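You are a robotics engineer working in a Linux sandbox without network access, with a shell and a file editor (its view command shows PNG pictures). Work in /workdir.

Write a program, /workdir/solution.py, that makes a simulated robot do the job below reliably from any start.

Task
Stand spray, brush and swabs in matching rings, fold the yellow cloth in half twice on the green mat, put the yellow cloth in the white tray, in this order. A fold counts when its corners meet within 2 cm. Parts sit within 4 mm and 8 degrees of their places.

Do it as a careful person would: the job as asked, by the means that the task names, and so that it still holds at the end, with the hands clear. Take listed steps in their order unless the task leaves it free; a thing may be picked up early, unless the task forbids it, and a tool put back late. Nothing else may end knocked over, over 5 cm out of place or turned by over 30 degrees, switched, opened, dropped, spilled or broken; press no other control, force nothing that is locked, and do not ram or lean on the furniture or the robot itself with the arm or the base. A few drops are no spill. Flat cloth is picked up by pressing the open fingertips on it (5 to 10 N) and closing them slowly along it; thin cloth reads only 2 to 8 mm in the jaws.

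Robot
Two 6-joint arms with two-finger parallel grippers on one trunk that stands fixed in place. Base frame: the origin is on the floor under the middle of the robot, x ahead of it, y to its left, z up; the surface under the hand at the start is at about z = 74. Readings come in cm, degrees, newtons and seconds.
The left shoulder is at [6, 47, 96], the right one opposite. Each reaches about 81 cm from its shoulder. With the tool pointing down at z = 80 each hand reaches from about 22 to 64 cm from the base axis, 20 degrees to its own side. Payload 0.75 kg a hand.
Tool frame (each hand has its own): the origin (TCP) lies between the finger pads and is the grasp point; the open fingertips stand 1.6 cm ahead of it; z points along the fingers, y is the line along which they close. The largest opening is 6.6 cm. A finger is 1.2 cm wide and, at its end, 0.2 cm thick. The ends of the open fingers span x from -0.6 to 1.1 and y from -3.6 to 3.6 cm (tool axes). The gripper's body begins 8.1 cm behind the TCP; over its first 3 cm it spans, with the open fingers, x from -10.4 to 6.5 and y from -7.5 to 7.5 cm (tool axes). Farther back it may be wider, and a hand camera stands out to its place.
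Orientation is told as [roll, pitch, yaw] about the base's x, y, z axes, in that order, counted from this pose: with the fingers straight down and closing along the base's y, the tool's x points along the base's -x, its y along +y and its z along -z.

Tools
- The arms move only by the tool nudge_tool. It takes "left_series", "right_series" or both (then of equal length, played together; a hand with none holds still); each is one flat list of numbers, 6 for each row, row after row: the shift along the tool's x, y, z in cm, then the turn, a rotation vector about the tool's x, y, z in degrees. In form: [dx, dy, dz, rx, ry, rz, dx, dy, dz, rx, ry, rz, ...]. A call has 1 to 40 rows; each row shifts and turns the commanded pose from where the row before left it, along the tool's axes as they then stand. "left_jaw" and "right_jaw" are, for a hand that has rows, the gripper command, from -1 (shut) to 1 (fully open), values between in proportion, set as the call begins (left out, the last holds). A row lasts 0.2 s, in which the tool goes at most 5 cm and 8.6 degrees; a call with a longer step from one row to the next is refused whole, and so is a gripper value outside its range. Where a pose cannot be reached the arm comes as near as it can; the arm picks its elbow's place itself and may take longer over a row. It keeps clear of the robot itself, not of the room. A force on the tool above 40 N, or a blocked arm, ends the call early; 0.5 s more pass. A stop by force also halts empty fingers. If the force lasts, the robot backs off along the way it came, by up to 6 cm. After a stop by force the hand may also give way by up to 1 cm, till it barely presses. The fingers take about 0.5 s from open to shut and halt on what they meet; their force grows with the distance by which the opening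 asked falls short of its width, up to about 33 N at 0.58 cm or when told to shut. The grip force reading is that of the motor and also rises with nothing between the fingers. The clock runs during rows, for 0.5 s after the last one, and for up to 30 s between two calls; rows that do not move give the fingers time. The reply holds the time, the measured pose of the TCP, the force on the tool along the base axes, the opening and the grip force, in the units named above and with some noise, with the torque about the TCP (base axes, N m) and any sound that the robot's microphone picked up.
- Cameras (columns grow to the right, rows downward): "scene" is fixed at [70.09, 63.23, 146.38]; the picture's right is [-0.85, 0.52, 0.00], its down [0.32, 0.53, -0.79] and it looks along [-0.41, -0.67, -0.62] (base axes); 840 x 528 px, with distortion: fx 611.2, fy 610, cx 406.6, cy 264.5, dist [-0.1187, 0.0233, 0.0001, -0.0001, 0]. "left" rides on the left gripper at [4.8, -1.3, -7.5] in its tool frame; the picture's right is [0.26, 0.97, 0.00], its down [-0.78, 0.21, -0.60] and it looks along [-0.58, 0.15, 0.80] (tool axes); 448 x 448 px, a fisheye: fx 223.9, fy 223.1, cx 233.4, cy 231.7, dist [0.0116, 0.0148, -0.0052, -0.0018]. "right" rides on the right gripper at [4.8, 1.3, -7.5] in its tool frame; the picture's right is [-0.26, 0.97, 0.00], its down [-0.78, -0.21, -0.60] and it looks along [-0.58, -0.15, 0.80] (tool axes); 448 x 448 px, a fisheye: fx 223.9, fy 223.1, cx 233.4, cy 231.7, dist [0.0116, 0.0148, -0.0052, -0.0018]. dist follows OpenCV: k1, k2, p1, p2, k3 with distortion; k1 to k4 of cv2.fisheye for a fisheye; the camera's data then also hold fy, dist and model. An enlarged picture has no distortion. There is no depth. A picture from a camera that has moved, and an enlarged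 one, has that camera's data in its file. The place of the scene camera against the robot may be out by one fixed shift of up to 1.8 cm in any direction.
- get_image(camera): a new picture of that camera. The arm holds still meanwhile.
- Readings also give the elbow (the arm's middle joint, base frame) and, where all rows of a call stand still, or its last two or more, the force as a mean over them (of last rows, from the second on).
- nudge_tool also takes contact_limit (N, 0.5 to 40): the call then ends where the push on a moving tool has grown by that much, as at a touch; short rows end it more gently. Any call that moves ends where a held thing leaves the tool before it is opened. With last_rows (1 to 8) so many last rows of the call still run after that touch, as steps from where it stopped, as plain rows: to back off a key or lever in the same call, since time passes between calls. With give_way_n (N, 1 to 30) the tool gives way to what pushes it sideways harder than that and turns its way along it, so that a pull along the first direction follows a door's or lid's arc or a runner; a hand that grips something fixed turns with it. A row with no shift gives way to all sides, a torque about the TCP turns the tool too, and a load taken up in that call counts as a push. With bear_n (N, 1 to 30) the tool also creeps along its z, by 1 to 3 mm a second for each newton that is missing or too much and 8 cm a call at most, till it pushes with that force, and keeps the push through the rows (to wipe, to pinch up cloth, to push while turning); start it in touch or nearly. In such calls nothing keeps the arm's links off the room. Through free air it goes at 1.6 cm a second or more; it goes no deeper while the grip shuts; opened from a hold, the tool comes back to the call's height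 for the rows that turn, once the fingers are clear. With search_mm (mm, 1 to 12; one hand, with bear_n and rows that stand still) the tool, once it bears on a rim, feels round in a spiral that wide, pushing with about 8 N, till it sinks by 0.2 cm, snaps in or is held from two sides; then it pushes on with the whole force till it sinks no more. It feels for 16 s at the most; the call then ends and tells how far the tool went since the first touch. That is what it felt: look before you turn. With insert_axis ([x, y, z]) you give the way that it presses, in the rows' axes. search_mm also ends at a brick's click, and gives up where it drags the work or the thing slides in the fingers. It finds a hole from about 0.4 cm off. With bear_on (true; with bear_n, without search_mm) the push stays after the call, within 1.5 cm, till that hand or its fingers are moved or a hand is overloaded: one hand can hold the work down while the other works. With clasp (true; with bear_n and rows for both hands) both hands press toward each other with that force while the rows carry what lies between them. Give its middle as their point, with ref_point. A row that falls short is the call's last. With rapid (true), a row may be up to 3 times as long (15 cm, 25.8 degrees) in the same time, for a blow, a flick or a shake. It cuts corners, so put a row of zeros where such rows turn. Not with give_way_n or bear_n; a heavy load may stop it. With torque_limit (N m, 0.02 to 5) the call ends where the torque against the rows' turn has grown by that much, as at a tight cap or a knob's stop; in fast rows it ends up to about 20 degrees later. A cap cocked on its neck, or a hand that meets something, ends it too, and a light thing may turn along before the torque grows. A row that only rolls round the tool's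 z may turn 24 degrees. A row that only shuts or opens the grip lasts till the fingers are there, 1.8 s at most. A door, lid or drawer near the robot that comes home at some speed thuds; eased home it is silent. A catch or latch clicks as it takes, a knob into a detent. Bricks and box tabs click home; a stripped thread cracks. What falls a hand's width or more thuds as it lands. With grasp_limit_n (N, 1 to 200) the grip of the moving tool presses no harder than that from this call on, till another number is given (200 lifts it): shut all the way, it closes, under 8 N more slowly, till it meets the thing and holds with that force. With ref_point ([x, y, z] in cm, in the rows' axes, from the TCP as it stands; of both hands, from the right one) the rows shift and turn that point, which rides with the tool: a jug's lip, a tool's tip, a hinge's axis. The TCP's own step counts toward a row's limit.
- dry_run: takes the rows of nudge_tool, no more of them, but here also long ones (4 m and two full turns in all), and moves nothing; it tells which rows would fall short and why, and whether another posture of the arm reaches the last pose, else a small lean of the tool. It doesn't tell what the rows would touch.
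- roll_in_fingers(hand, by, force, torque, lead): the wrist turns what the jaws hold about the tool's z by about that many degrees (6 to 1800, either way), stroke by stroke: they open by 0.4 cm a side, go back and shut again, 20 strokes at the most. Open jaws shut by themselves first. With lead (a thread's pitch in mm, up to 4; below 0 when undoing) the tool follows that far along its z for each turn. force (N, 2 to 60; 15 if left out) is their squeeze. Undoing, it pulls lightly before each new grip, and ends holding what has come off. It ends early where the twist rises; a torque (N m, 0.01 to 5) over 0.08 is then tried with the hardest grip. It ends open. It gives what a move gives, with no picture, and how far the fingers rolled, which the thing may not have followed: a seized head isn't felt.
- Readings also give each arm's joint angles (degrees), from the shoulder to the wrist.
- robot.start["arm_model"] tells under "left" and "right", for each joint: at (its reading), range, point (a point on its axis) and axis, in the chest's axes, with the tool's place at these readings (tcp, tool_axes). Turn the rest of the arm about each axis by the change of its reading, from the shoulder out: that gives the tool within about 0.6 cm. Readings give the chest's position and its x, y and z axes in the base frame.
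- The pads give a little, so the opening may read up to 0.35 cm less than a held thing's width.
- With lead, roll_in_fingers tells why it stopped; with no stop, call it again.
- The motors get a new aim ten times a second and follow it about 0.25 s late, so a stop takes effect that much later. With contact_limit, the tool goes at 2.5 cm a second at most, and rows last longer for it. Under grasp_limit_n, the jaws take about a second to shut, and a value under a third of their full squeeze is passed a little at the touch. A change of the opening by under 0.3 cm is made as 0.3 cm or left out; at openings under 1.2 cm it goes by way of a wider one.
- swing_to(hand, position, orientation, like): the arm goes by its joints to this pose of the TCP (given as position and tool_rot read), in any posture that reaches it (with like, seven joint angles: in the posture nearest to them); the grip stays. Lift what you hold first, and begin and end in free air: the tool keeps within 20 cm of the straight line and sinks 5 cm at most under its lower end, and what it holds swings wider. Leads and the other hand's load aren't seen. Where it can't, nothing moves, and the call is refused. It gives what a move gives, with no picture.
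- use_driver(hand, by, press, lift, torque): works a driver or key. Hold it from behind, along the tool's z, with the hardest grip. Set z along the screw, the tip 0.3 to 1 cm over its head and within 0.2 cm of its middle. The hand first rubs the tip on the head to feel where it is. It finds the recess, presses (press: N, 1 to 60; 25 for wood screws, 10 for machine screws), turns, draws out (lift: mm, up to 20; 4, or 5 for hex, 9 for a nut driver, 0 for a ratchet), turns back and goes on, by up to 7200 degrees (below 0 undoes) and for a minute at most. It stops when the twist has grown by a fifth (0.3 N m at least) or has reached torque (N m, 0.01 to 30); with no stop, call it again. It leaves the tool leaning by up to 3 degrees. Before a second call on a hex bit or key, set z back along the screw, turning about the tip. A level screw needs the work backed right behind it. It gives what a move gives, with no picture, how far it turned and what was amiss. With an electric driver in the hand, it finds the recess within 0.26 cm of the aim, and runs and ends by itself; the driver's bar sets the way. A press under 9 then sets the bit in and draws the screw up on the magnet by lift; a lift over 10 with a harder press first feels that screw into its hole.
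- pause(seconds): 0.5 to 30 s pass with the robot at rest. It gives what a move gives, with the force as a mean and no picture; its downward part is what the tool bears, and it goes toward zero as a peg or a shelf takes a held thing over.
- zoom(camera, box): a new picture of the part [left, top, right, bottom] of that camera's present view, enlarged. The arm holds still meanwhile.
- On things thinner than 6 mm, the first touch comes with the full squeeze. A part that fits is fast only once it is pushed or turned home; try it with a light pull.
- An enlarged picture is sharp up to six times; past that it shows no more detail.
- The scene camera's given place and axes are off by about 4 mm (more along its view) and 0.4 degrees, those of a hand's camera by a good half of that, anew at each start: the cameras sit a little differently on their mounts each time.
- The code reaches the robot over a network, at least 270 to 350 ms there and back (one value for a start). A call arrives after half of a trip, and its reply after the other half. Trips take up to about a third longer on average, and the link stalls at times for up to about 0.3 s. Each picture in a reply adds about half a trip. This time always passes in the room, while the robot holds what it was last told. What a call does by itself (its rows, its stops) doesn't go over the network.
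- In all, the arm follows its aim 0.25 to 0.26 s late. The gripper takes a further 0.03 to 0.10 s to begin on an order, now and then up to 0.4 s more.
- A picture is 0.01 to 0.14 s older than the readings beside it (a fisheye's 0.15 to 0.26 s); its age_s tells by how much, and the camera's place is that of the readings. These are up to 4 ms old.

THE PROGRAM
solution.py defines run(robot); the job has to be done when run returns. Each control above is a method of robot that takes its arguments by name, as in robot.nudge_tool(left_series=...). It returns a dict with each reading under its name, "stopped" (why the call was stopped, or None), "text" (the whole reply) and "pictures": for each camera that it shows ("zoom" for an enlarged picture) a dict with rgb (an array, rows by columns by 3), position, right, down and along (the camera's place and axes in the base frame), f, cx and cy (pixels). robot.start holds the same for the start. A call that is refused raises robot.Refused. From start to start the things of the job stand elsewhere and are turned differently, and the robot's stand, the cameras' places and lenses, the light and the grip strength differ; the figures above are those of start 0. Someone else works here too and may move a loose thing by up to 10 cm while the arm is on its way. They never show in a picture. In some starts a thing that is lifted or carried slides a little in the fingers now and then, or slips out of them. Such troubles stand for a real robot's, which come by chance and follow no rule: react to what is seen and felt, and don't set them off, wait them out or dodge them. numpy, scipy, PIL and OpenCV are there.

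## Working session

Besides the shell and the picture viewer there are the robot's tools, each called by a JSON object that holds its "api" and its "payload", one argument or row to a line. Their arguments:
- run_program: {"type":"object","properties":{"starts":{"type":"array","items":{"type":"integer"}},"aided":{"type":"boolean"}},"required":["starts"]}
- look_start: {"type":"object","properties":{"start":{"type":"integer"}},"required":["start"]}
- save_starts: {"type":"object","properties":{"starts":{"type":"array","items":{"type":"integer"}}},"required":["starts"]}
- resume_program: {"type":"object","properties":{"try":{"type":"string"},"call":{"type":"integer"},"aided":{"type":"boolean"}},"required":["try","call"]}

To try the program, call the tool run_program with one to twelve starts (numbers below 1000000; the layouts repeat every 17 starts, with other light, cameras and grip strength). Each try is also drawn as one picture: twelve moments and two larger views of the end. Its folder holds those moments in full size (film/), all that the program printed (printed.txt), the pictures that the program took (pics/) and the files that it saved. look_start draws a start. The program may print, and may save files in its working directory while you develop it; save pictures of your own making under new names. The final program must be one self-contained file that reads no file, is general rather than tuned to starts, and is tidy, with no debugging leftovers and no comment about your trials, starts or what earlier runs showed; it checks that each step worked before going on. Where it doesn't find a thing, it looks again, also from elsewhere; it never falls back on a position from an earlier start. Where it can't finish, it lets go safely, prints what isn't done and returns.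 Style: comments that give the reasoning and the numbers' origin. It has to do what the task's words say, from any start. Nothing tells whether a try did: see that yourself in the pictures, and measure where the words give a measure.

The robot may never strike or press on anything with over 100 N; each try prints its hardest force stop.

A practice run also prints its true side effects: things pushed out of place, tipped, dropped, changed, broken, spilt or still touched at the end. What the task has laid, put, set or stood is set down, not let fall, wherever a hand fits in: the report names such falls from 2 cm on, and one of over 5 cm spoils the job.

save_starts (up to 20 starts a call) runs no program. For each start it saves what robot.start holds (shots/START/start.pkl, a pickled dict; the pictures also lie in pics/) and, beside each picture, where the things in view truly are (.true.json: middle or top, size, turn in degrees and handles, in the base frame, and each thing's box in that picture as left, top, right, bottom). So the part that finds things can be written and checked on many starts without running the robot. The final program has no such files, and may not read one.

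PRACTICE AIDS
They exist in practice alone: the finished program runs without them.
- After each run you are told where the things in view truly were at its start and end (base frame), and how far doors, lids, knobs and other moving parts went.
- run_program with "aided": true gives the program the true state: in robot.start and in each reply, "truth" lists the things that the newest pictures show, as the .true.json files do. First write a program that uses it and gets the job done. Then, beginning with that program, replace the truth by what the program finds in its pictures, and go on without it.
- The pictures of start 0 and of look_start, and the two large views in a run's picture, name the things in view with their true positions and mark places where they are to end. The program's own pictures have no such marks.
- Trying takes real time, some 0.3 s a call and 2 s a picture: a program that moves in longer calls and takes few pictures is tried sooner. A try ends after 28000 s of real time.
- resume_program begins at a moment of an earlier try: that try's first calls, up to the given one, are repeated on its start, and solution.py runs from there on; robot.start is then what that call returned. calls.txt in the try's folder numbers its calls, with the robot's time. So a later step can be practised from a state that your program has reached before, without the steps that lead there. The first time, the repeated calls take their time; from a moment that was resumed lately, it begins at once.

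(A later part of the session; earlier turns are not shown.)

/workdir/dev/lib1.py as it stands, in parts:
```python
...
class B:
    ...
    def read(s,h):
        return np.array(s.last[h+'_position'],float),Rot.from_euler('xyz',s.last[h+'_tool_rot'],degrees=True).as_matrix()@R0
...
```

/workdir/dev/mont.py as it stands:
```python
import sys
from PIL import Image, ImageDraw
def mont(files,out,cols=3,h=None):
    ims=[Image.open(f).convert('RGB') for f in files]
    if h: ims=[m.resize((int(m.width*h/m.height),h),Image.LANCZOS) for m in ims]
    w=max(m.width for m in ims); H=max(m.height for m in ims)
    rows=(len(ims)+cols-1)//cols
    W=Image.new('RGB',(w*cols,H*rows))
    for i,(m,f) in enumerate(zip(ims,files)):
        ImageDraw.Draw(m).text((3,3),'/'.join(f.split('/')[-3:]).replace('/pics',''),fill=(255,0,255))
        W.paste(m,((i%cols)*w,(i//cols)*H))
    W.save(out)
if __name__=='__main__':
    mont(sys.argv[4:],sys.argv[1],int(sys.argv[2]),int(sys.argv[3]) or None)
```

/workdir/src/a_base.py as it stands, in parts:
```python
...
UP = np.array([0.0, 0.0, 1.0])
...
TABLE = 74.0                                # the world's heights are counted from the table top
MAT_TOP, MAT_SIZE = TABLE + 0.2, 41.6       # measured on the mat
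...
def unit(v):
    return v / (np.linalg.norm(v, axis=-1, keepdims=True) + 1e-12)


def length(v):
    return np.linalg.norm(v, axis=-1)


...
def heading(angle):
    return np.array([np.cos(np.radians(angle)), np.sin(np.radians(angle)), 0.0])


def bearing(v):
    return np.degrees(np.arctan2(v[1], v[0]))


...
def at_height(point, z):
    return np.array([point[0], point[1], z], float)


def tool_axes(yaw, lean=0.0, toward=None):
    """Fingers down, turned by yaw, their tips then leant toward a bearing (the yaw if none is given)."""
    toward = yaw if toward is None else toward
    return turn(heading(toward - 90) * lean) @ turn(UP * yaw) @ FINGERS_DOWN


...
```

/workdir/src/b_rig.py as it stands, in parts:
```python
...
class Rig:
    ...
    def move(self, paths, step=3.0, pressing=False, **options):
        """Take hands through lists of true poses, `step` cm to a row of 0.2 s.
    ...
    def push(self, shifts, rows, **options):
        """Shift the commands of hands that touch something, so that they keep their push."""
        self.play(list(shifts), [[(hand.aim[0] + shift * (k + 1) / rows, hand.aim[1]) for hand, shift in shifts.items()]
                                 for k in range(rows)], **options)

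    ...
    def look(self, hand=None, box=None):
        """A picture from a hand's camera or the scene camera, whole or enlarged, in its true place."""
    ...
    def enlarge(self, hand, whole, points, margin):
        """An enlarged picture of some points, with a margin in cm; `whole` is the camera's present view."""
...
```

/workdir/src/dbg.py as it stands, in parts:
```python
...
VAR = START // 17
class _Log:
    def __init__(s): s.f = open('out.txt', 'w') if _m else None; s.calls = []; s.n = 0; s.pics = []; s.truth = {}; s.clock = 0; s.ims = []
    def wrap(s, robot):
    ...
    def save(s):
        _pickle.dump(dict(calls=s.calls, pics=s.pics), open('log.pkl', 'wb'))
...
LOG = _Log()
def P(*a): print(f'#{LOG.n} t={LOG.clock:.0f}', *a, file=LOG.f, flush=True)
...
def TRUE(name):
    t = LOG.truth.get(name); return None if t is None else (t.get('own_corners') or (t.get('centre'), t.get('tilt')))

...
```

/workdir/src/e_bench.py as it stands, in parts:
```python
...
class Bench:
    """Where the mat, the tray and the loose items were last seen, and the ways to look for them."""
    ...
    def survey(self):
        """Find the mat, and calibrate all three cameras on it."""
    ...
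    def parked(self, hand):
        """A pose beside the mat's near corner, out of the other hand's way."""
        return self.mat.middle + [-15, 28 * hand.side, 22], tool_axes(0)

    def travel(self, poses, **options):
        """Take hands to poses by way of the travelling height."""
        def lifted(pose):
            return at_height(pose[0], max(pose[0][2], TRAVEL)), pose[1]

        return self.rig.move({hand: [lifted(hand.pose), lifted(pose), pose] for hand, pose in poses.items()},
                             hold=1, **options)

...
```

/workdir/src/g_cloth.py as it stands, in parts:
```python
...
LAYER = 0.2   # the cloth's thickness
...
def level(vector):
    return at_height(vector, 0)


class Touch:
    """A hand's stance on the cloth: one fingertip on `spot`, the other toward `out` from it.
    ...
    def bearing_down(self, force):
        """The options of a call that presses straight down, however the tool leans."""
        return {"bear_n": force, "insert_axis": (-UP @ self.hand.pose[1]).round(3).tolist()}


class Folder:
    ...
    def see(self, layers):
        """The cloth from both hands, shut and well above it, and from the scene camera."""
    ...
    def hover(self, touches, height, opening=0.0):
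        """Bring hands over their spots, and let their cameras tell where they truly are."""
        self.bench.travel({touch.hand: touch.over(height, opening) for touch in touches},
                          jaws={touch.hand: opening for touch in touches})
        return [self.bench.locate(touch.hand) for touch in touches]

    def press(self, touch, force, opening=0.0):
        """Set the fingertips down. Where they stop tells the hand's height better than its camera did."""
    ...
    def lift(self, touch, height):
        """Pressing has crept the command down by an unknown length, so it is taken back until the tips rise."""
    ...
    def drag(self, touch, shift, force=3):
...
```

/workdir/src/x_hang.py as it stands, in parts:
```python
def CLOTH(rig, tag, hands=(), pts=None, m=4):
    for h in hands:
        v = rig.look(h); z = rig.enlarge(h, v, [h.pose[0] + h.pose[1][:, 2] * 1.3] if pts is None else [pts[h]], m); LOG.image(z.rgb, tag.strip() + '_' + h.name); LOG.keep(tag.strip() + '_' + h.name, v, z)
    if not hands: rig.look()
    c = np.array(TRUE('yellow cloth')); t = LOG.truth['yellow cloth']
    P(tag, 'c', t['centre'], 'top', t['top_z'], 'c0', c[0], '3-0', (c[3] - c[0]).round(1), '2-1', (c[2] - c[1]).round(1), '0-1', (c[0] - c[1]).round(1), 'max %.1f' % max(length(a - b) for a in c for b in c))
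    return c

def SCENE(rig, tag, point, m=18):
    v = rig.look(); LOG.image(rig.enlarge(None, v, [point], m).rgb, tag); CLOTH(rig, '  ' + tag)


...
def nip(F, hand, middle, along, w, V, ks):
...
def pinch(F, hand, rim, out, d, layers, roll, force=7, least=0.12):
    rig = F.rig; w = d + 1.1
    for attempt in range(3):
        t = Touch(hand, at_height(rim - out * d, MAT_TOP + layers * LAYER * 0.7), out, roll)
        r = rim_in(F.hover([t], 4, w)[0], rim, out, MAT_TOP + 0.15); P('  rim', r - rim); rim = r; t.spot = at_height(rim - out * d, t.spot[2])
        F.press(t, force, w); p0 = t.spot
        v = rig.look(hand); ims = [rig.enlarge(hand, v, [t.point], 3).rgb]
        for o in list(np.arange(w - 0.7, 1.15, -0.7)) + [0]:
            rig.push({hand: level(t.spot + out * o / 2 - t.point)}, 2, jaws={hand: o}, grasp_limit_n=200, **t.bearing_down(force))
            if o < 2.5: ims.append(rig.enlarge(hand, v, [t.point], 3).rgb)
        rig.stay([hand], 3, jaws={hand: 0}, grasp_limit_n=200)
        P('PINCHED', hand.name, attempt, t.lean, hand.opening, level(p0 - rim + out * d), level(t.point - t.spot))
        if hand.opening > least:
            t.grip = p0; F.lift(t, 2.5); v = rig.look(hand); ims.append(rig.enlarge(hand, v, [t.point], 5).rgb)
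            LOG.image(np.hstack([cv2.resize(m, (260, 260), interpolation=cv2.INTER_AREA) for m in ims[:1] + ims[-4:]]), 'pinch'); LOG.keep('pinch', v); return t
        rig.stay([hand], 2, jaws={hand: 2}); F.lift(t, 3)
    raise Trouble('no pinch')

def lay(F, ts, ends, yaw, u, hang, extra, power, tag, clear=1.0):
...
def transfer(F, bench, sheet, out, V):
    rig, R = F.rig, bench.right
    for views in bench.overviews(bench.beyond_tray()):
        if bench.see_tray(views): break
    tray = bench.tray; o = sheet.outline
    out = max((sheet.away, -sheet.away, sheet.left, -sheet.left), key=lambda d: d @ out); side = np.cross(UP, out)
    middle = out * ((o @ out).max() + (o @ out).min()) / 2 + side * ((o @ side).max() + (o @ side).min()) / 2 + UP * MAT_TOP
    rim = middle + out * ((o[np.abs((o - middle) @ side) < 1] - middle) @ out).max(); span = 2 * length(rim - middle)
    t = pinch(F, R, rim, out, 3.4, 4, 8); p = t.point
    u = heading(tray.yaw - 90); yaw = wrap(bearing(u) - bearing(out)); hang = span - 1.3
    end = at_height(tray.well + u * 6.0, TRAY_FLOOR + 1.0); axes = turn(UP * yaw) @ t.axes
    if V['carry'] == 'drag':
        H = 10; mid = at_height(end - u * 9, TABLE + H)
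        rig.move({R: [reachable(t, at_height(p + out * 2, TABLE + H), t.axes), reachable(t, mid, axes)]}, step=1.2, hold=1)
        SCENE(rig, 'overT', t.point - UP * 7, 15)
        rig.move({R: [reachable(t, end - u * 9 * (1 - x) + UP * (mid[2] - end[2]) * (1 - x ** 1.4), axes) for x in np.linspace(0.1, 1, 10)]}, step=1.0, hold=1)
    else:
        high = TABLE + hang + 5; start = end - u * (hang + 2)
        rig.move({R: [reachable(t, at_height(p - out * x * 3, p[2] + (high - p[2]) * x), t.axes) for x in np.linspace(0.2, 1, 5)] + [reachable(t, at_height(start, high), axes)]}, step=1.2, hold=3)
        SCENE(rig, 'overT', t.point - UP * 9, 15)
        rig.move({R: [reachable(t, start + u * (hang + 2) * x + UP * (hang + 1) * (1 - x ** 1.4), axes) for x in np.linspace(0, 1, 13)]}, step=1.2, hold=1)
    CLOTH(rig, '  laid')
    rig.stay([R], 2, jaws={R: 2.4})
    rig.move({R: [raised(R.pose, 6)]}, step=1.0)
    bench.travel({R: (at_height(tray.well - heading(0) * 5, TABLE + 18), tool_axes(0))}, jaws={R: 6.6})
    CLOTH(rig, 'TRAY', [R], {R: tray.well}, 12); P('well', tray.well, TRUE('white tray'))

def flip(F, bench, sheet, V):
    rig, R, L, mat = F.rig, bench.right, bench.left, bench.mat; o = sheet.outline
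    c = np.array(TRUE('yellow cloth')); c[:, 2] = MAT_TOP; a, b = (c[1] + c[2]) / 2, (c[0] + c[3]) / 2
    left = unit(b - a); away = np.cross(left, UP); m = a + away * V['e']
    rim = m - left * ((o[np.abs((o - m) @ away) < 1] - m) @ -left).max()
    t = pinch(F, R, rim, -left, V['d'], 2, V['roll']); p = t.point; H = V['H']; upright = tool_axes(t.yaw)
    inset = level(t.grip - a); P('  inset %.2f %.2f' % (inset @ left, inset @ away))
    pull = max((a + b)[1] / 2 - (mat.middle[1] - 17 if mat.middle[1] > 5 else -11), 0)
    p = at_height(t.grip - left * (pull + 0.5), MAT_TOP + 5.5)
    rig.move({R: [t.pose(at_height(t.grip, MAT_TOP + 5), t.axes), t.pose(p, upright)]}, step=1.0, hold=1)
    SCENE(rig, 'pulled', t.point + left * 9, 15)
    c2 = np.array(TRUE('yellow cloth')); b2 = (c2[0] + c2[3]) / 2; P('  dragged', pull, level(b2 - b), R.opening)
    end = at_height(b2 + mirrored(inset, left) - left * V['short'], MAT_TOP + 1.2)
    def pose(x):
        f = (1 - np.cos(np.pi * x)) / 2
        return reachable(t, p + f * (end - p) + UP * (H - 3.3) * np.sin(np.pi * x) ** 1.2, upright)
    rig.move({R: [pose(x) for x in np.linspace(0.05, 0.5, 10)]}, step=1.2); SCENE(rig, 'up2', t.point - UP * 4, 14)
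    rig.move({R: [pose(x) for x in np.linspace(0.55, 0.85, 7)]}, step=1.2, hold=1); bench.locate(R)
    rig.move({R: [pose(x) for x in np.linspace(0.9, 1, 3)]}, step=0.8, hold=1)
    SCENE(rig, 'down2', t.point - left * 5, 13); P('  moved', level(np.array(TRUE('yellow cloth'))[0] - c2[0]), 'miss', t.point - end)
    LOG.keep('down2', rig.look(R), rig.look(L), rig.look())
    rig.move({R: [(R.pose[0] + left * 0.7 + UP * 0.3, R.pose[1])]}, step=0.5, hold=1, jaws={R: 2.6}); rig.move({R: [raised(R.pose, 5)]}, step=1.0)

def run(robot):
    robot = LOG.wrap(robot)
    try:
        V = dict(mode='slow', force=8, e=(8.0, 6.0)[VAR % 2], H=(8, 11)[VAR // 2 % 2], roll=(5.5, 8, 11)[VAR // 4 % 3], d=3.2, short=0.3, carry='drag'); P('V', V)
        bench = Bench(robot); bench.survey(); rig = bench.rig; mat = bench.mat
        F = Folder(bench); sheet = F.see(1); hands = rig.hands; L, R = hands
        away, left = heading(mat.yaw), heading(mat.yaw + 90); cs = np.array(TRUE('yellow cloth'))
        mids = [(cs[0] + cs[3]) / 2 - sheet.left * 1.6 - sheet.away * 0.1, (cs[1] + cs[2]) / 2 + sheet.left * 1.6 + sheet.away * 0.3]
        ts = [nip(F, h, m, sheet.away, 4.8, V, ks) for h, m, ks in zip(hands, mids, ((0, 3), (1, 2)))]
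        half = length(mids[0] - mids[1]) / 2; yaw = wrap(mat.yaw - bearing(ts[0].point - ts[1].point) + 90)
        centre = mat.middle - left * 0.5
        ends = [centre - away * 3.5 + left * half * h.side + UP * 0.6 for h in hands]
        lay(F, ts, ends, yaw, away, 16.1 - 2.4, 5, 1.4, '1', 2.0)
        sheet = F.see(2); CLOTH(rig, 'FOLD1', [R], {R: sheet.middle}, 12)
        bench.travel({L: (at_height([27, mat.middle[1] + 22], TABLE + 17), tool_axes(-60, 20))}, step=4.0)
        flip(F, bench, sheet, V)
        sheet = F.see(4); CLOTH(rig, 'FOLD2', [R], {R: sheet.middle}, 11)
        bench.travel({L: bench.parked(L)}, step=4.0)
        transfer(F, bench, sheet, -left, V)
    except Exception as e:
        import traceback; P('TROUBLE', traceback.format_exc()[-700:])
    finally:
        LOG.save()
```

View /tmp/m.png

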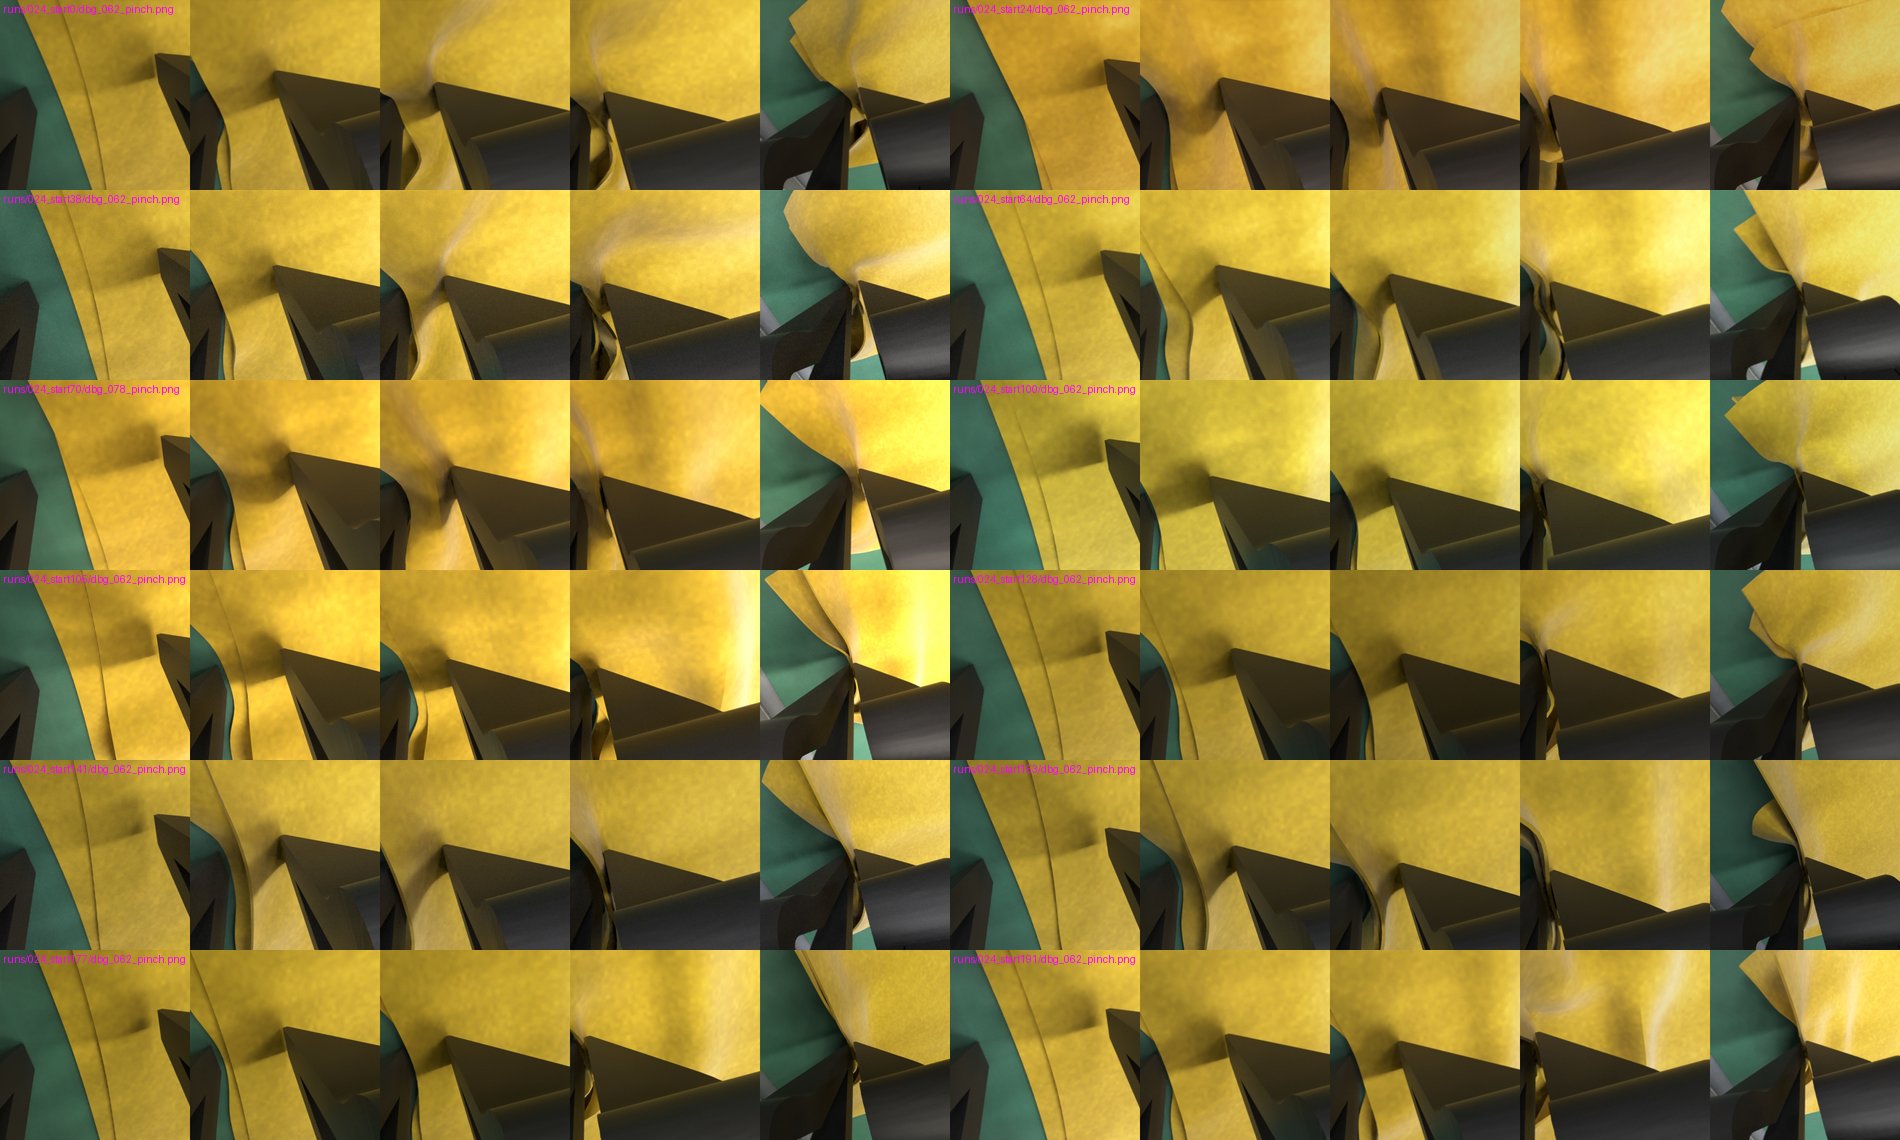

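```bash
cd /workdir; python3 dev/mont.py /tmp/m.png 5 260 $(for s in 64 100 105 128 177 191; do ls runs/024_start$s/dbg_*pulled.png runs/024_start$s/dbg_*up2.png runs/024_start$s/dbg_*down2.png runs/024_start$s/dbg_*FOLD2_right.png runs/024_start$s/dbg_*TRAY_right.png; done)
```

```text
(no output)
```

View /tmp/m.png

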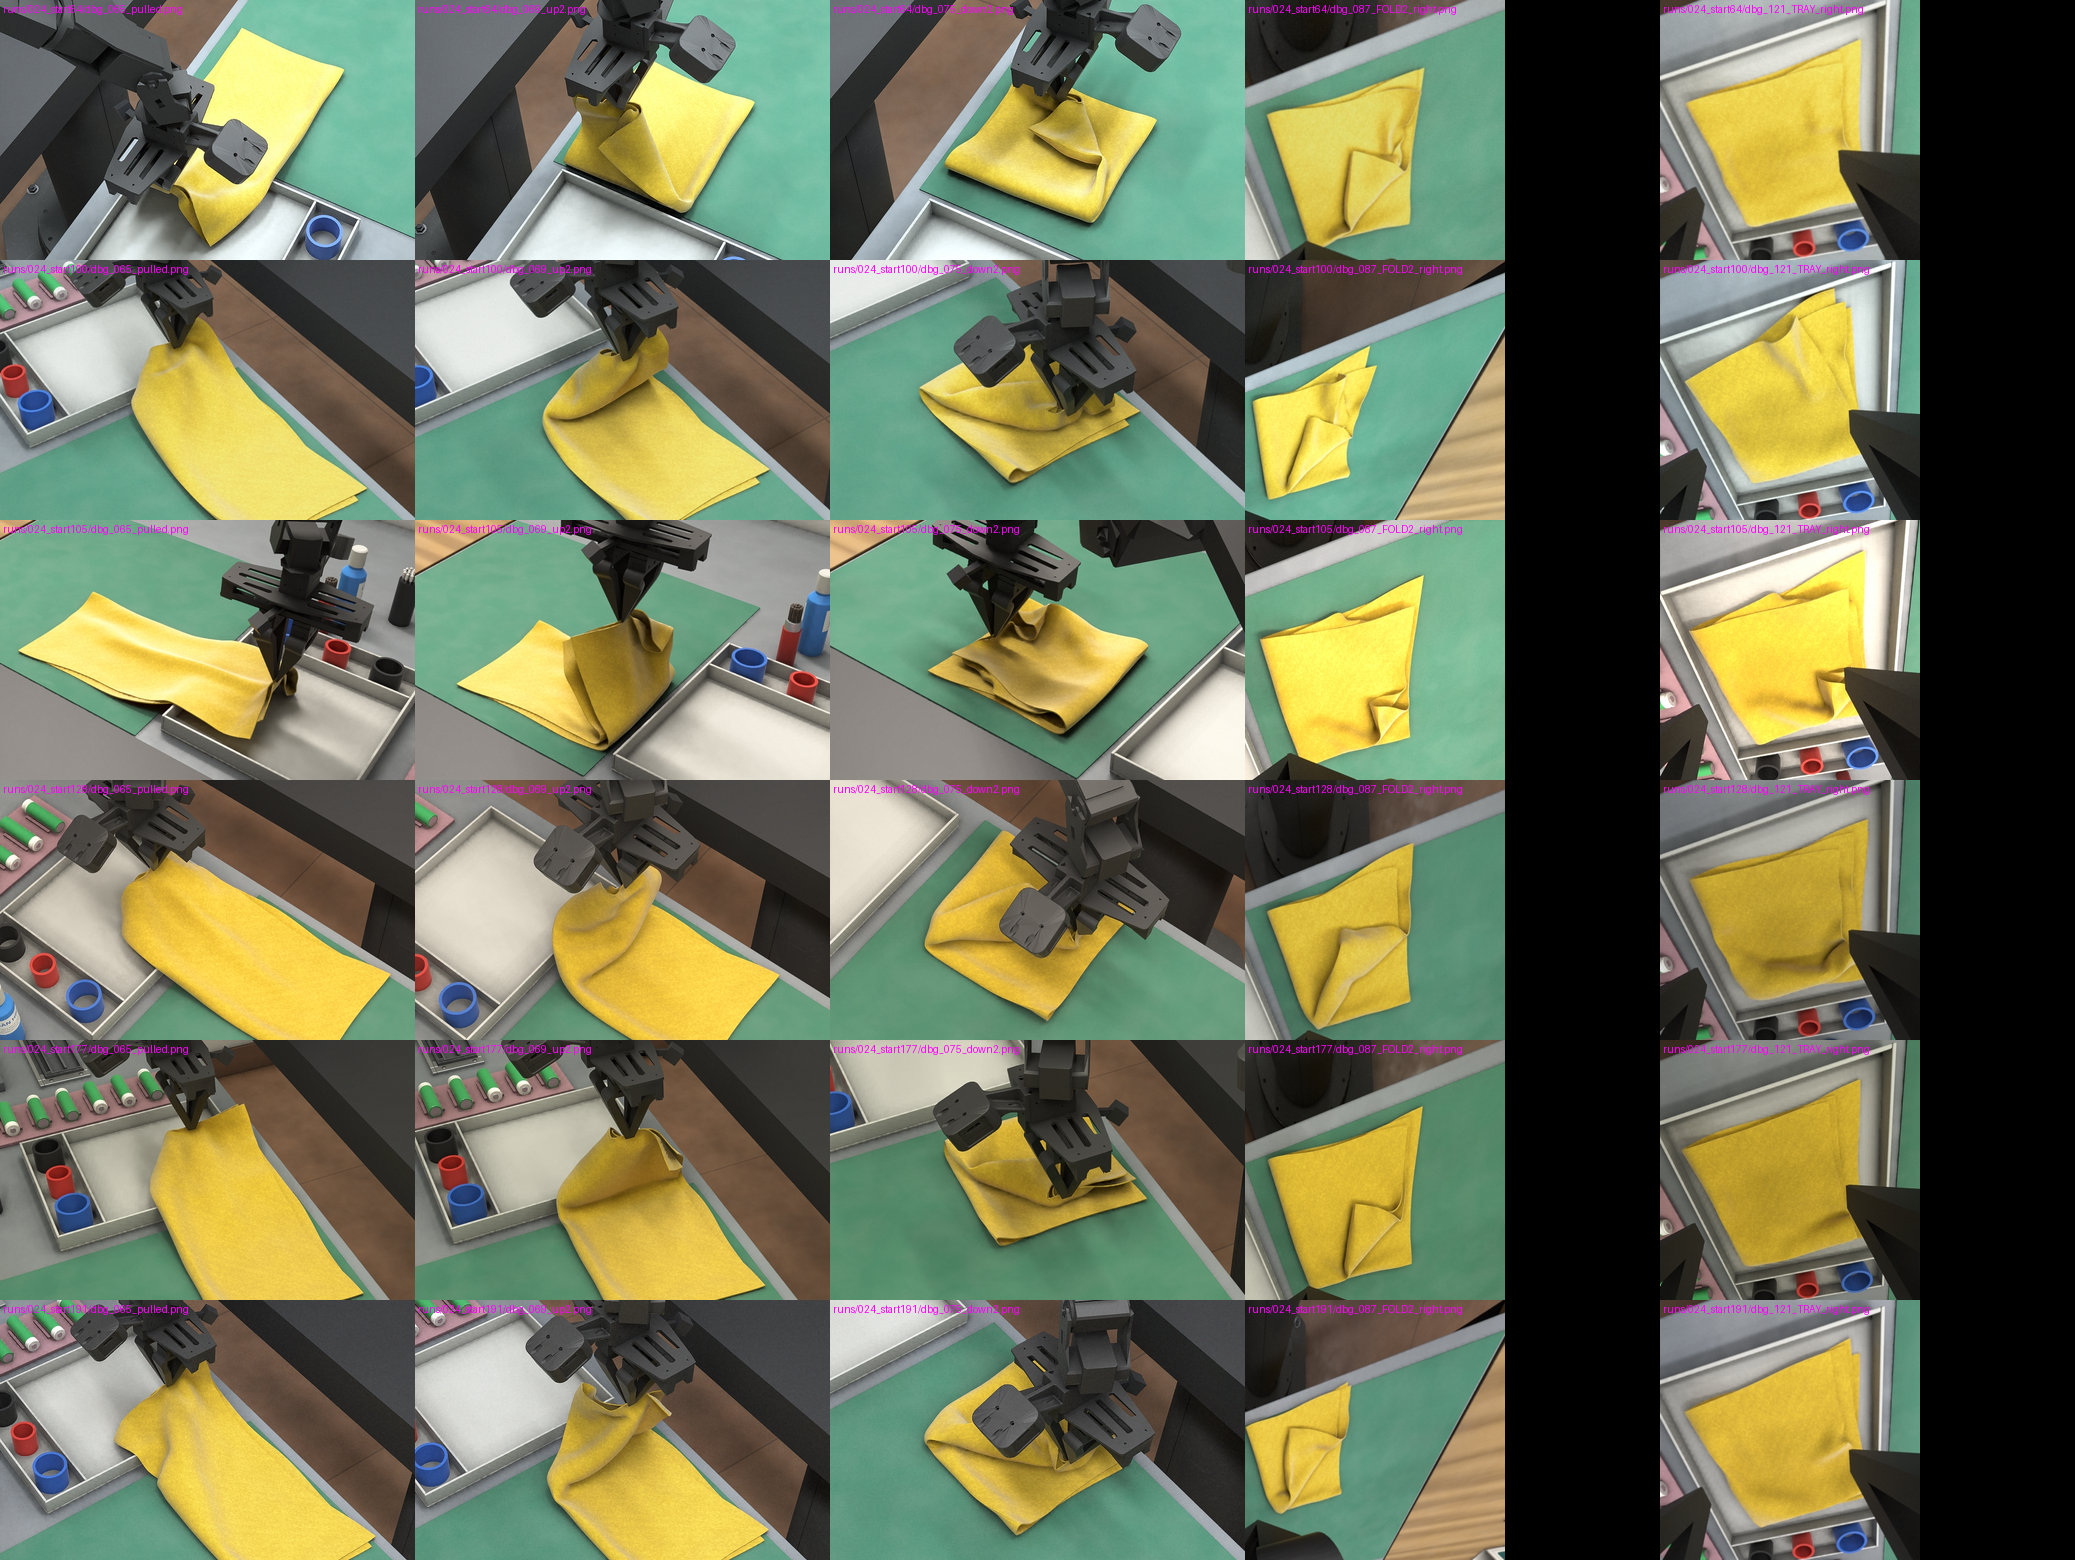

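```bash
cd /workdir/src; cp x_hang.py old/x_hang_024.py; python3 - <<'E'
s=open('x_hang.py').read()
s=s.replace("t = pinch(F, R, rim, out, 3.4, 4, 8); p = t.point","t = pinch(F, R, rim, out, V['dT'], 4, V['rT']); p = t.point")
s=s.replace("end = at_height(tray.well + u * 6.0,","end = at_height(tray.well + u * 6.6,")
s=s.replace("(mat.middle[1] - 17 if mat.middle[1] > 5 else -11)","(-6.5)")
s=s.replace("""    SCENE(rig, 'pulled', t.point + left * 9, 15)
""","""    if V['dip']:
        p = at_height(p + left * 0.5, MAT_TOP + (3.5 if p[1] > mat.middle[1] - 26 and p[1] < mat.middle[1] - 19 else 1.5)); rig.move({R: [t.pose(p, upright)]}, step=1.0, hold=1)
    SCENE(rig, 'pulled', t.point + left * 9, 15)
""")
s=s.replace("UP * (H - 3.3) * np.sin(np.pi * x) ** 1.2","UP * (H - (p[2] + end[2]) / 2 + MAT_TOP) * np.sin(np.pi * x) ** 0.9")
s=s.replace("""            if o < 2.5: ims.append(rig.enlarge(hand, v, [t.point], 3).rgb)
""","").replace("v = rig.look(hand); ims = [rig.enlarge(hand, v, [t.point], 3).rgb]","ims = []").replace("ims[:1] + ims[-4:]","ims")
a=s.index('def run(')
s=s[:a]+'''def corners(rig):
    rig.look(); return np.array(TRUE('yellow cloth'))

def top_drag(F, hand, spot, shift, layers, force=3):
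    t = Touch(hand, at_height(spot, MAT_TOP + layers * LAYER), heading(90)); F.hover([t], 4); F.drag(t, level(shift), force)

def square(F, hand, start, shift):
    t = Touch(hand, at_height(start, MAT_TOP + 0.1), unit(shift)); F.hover([t], 4); F.press(t, 3); goal = start + shift
    for _ in range(2):
        rest = level(goal - t.point)
        if length(rest) > 0.2: F.rig.push({hand: rest}, int(length(rest) / 0.6) + 1, **t.bearing_down(3))
    F.rig.push({hand: -unit(shift) * 0.8}, 1); F.lift(t, 3)

def run(robot):
    robot = LOG.wrap(robot)
    try:
        V = dict(mode='slow', force=8, w=(4.1, 4.45)[VAR // 2 % 2], e=(9.0, 10.3, 11.6)[VAR // 4 % 3], dip=VAR % 2, H=8, roll=10, d=3.3, short=0.0, dT=(2.5, 3.4)[VAR % 2], rT=(14, 8)[VAR // 2 % 2], carry='drag'); P('V', V)
        bench = Bench(robot); bench.survey(); rig = bench.rig; mat = bench.mat
        F = Folder(bench); sheet = F.see(1); hands = rig.hands; L, R = hands
        away, left = heading(mat.yaw), heading(mat.yaw + 90); cs = np.array(TRUE('yellow cloth'))
        mids = [(cs[0] + cs[3]) / 2 - sheet.left * 1.6 - sheet.away * 0.1, (cs[1] + cs[2]) / 2 + sheet.left * 1.6 + sheet.away * 0.1]
        ts = [nip(F, h, m, sheet.away, V['w'], V, ks) for h, m, ks in zip(hands, mids, ((0, 3), (1, 2)))]
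        half = length(mids[0] - mids[1]) / 2; yaw = wrap(mat.yaw - bearing(ts[0].point - ts[1].point) + 90)
        centre = mat.middle - left * 1.0
        ends = [centre - away * 3.0 + left * half * h.side + UP * 0.6 for h in hands]
        lay(F, ts, ends, yaw, away, 16.1 - 2.4, 5, 1.4, '1', 2.0)
        sheet = F.see(2); CLOTH(rig, 'FOLD1', [R], {R: sheet.middle}, 12)
        for hand, top, bottom in ((L, 0, 3), (R, 1, 2)) * 2:
            c = np.array(TRUE('yellow cloth')); err = (c[bottom] - c[top]) @ away - 0.2
            if abs(err) > 0.8:
                top_drag(F, hand, c[top] - left * hand.side * 3 + away * (3 if err < 0 else 9), away * err, 2); sheet = F.see(2); CLOTH(rig, 'FIX1' + hand.name)
        bench.travel({L: (at_height([27, mat.middle[1] + 22], TABLE + 17), tool_axes(-60, 20))}, step=4.0)
        flip(F, bench, sheet, V)
        sheet = F.see(4); c = CLOTH(rig, 'FOLD2', [R], {R: sheet.middle}, 11)
        bench.travel({R: bench.parked(R)}, step=4.0)
        err = level(c[[0, 1, 3]].mean(0) - c[2])
        if 0.6 < length(err) < 5:
            top_drag(F, L, c[2] + away * 3 - left * 3, err, 4); c = CLOTH(rig, 'FIX2', [L], {L: c[0]}, 6)
        for out, other in ((left, -away), (-away, left)):
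            hi, lo = (c @ out).max(), (c @ out).min()
            if 0.7 < hi - lo < 4:
                square(F, L, out * (hi + 1.2) + other * ((c @ other).min() - 1.2), -out * (hi - lo + 1.2 - 0.3 - 0.2)); c = CLOTH(rig, 'SQUARE', [L], {L: c[0]}, 6)
        sheet = F.see(4)
        bench.travel({L: bench.parked(L)}, step=4.0)
        transfer(F, bench, sheet, -left, V)
    except Exception as e:
        import traceback; P('TROUBLE', traceback.format_exc()[-700:])
    finally:
        LOG.save()
'''
open('x_hang.py','w').write(s)
E
./mk.sh b_rig.py c_mat.py d_solids.py e_bench.py f_items.py g_cloth.py x_hang.py
```

```text
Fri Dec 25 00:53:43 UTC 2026
```

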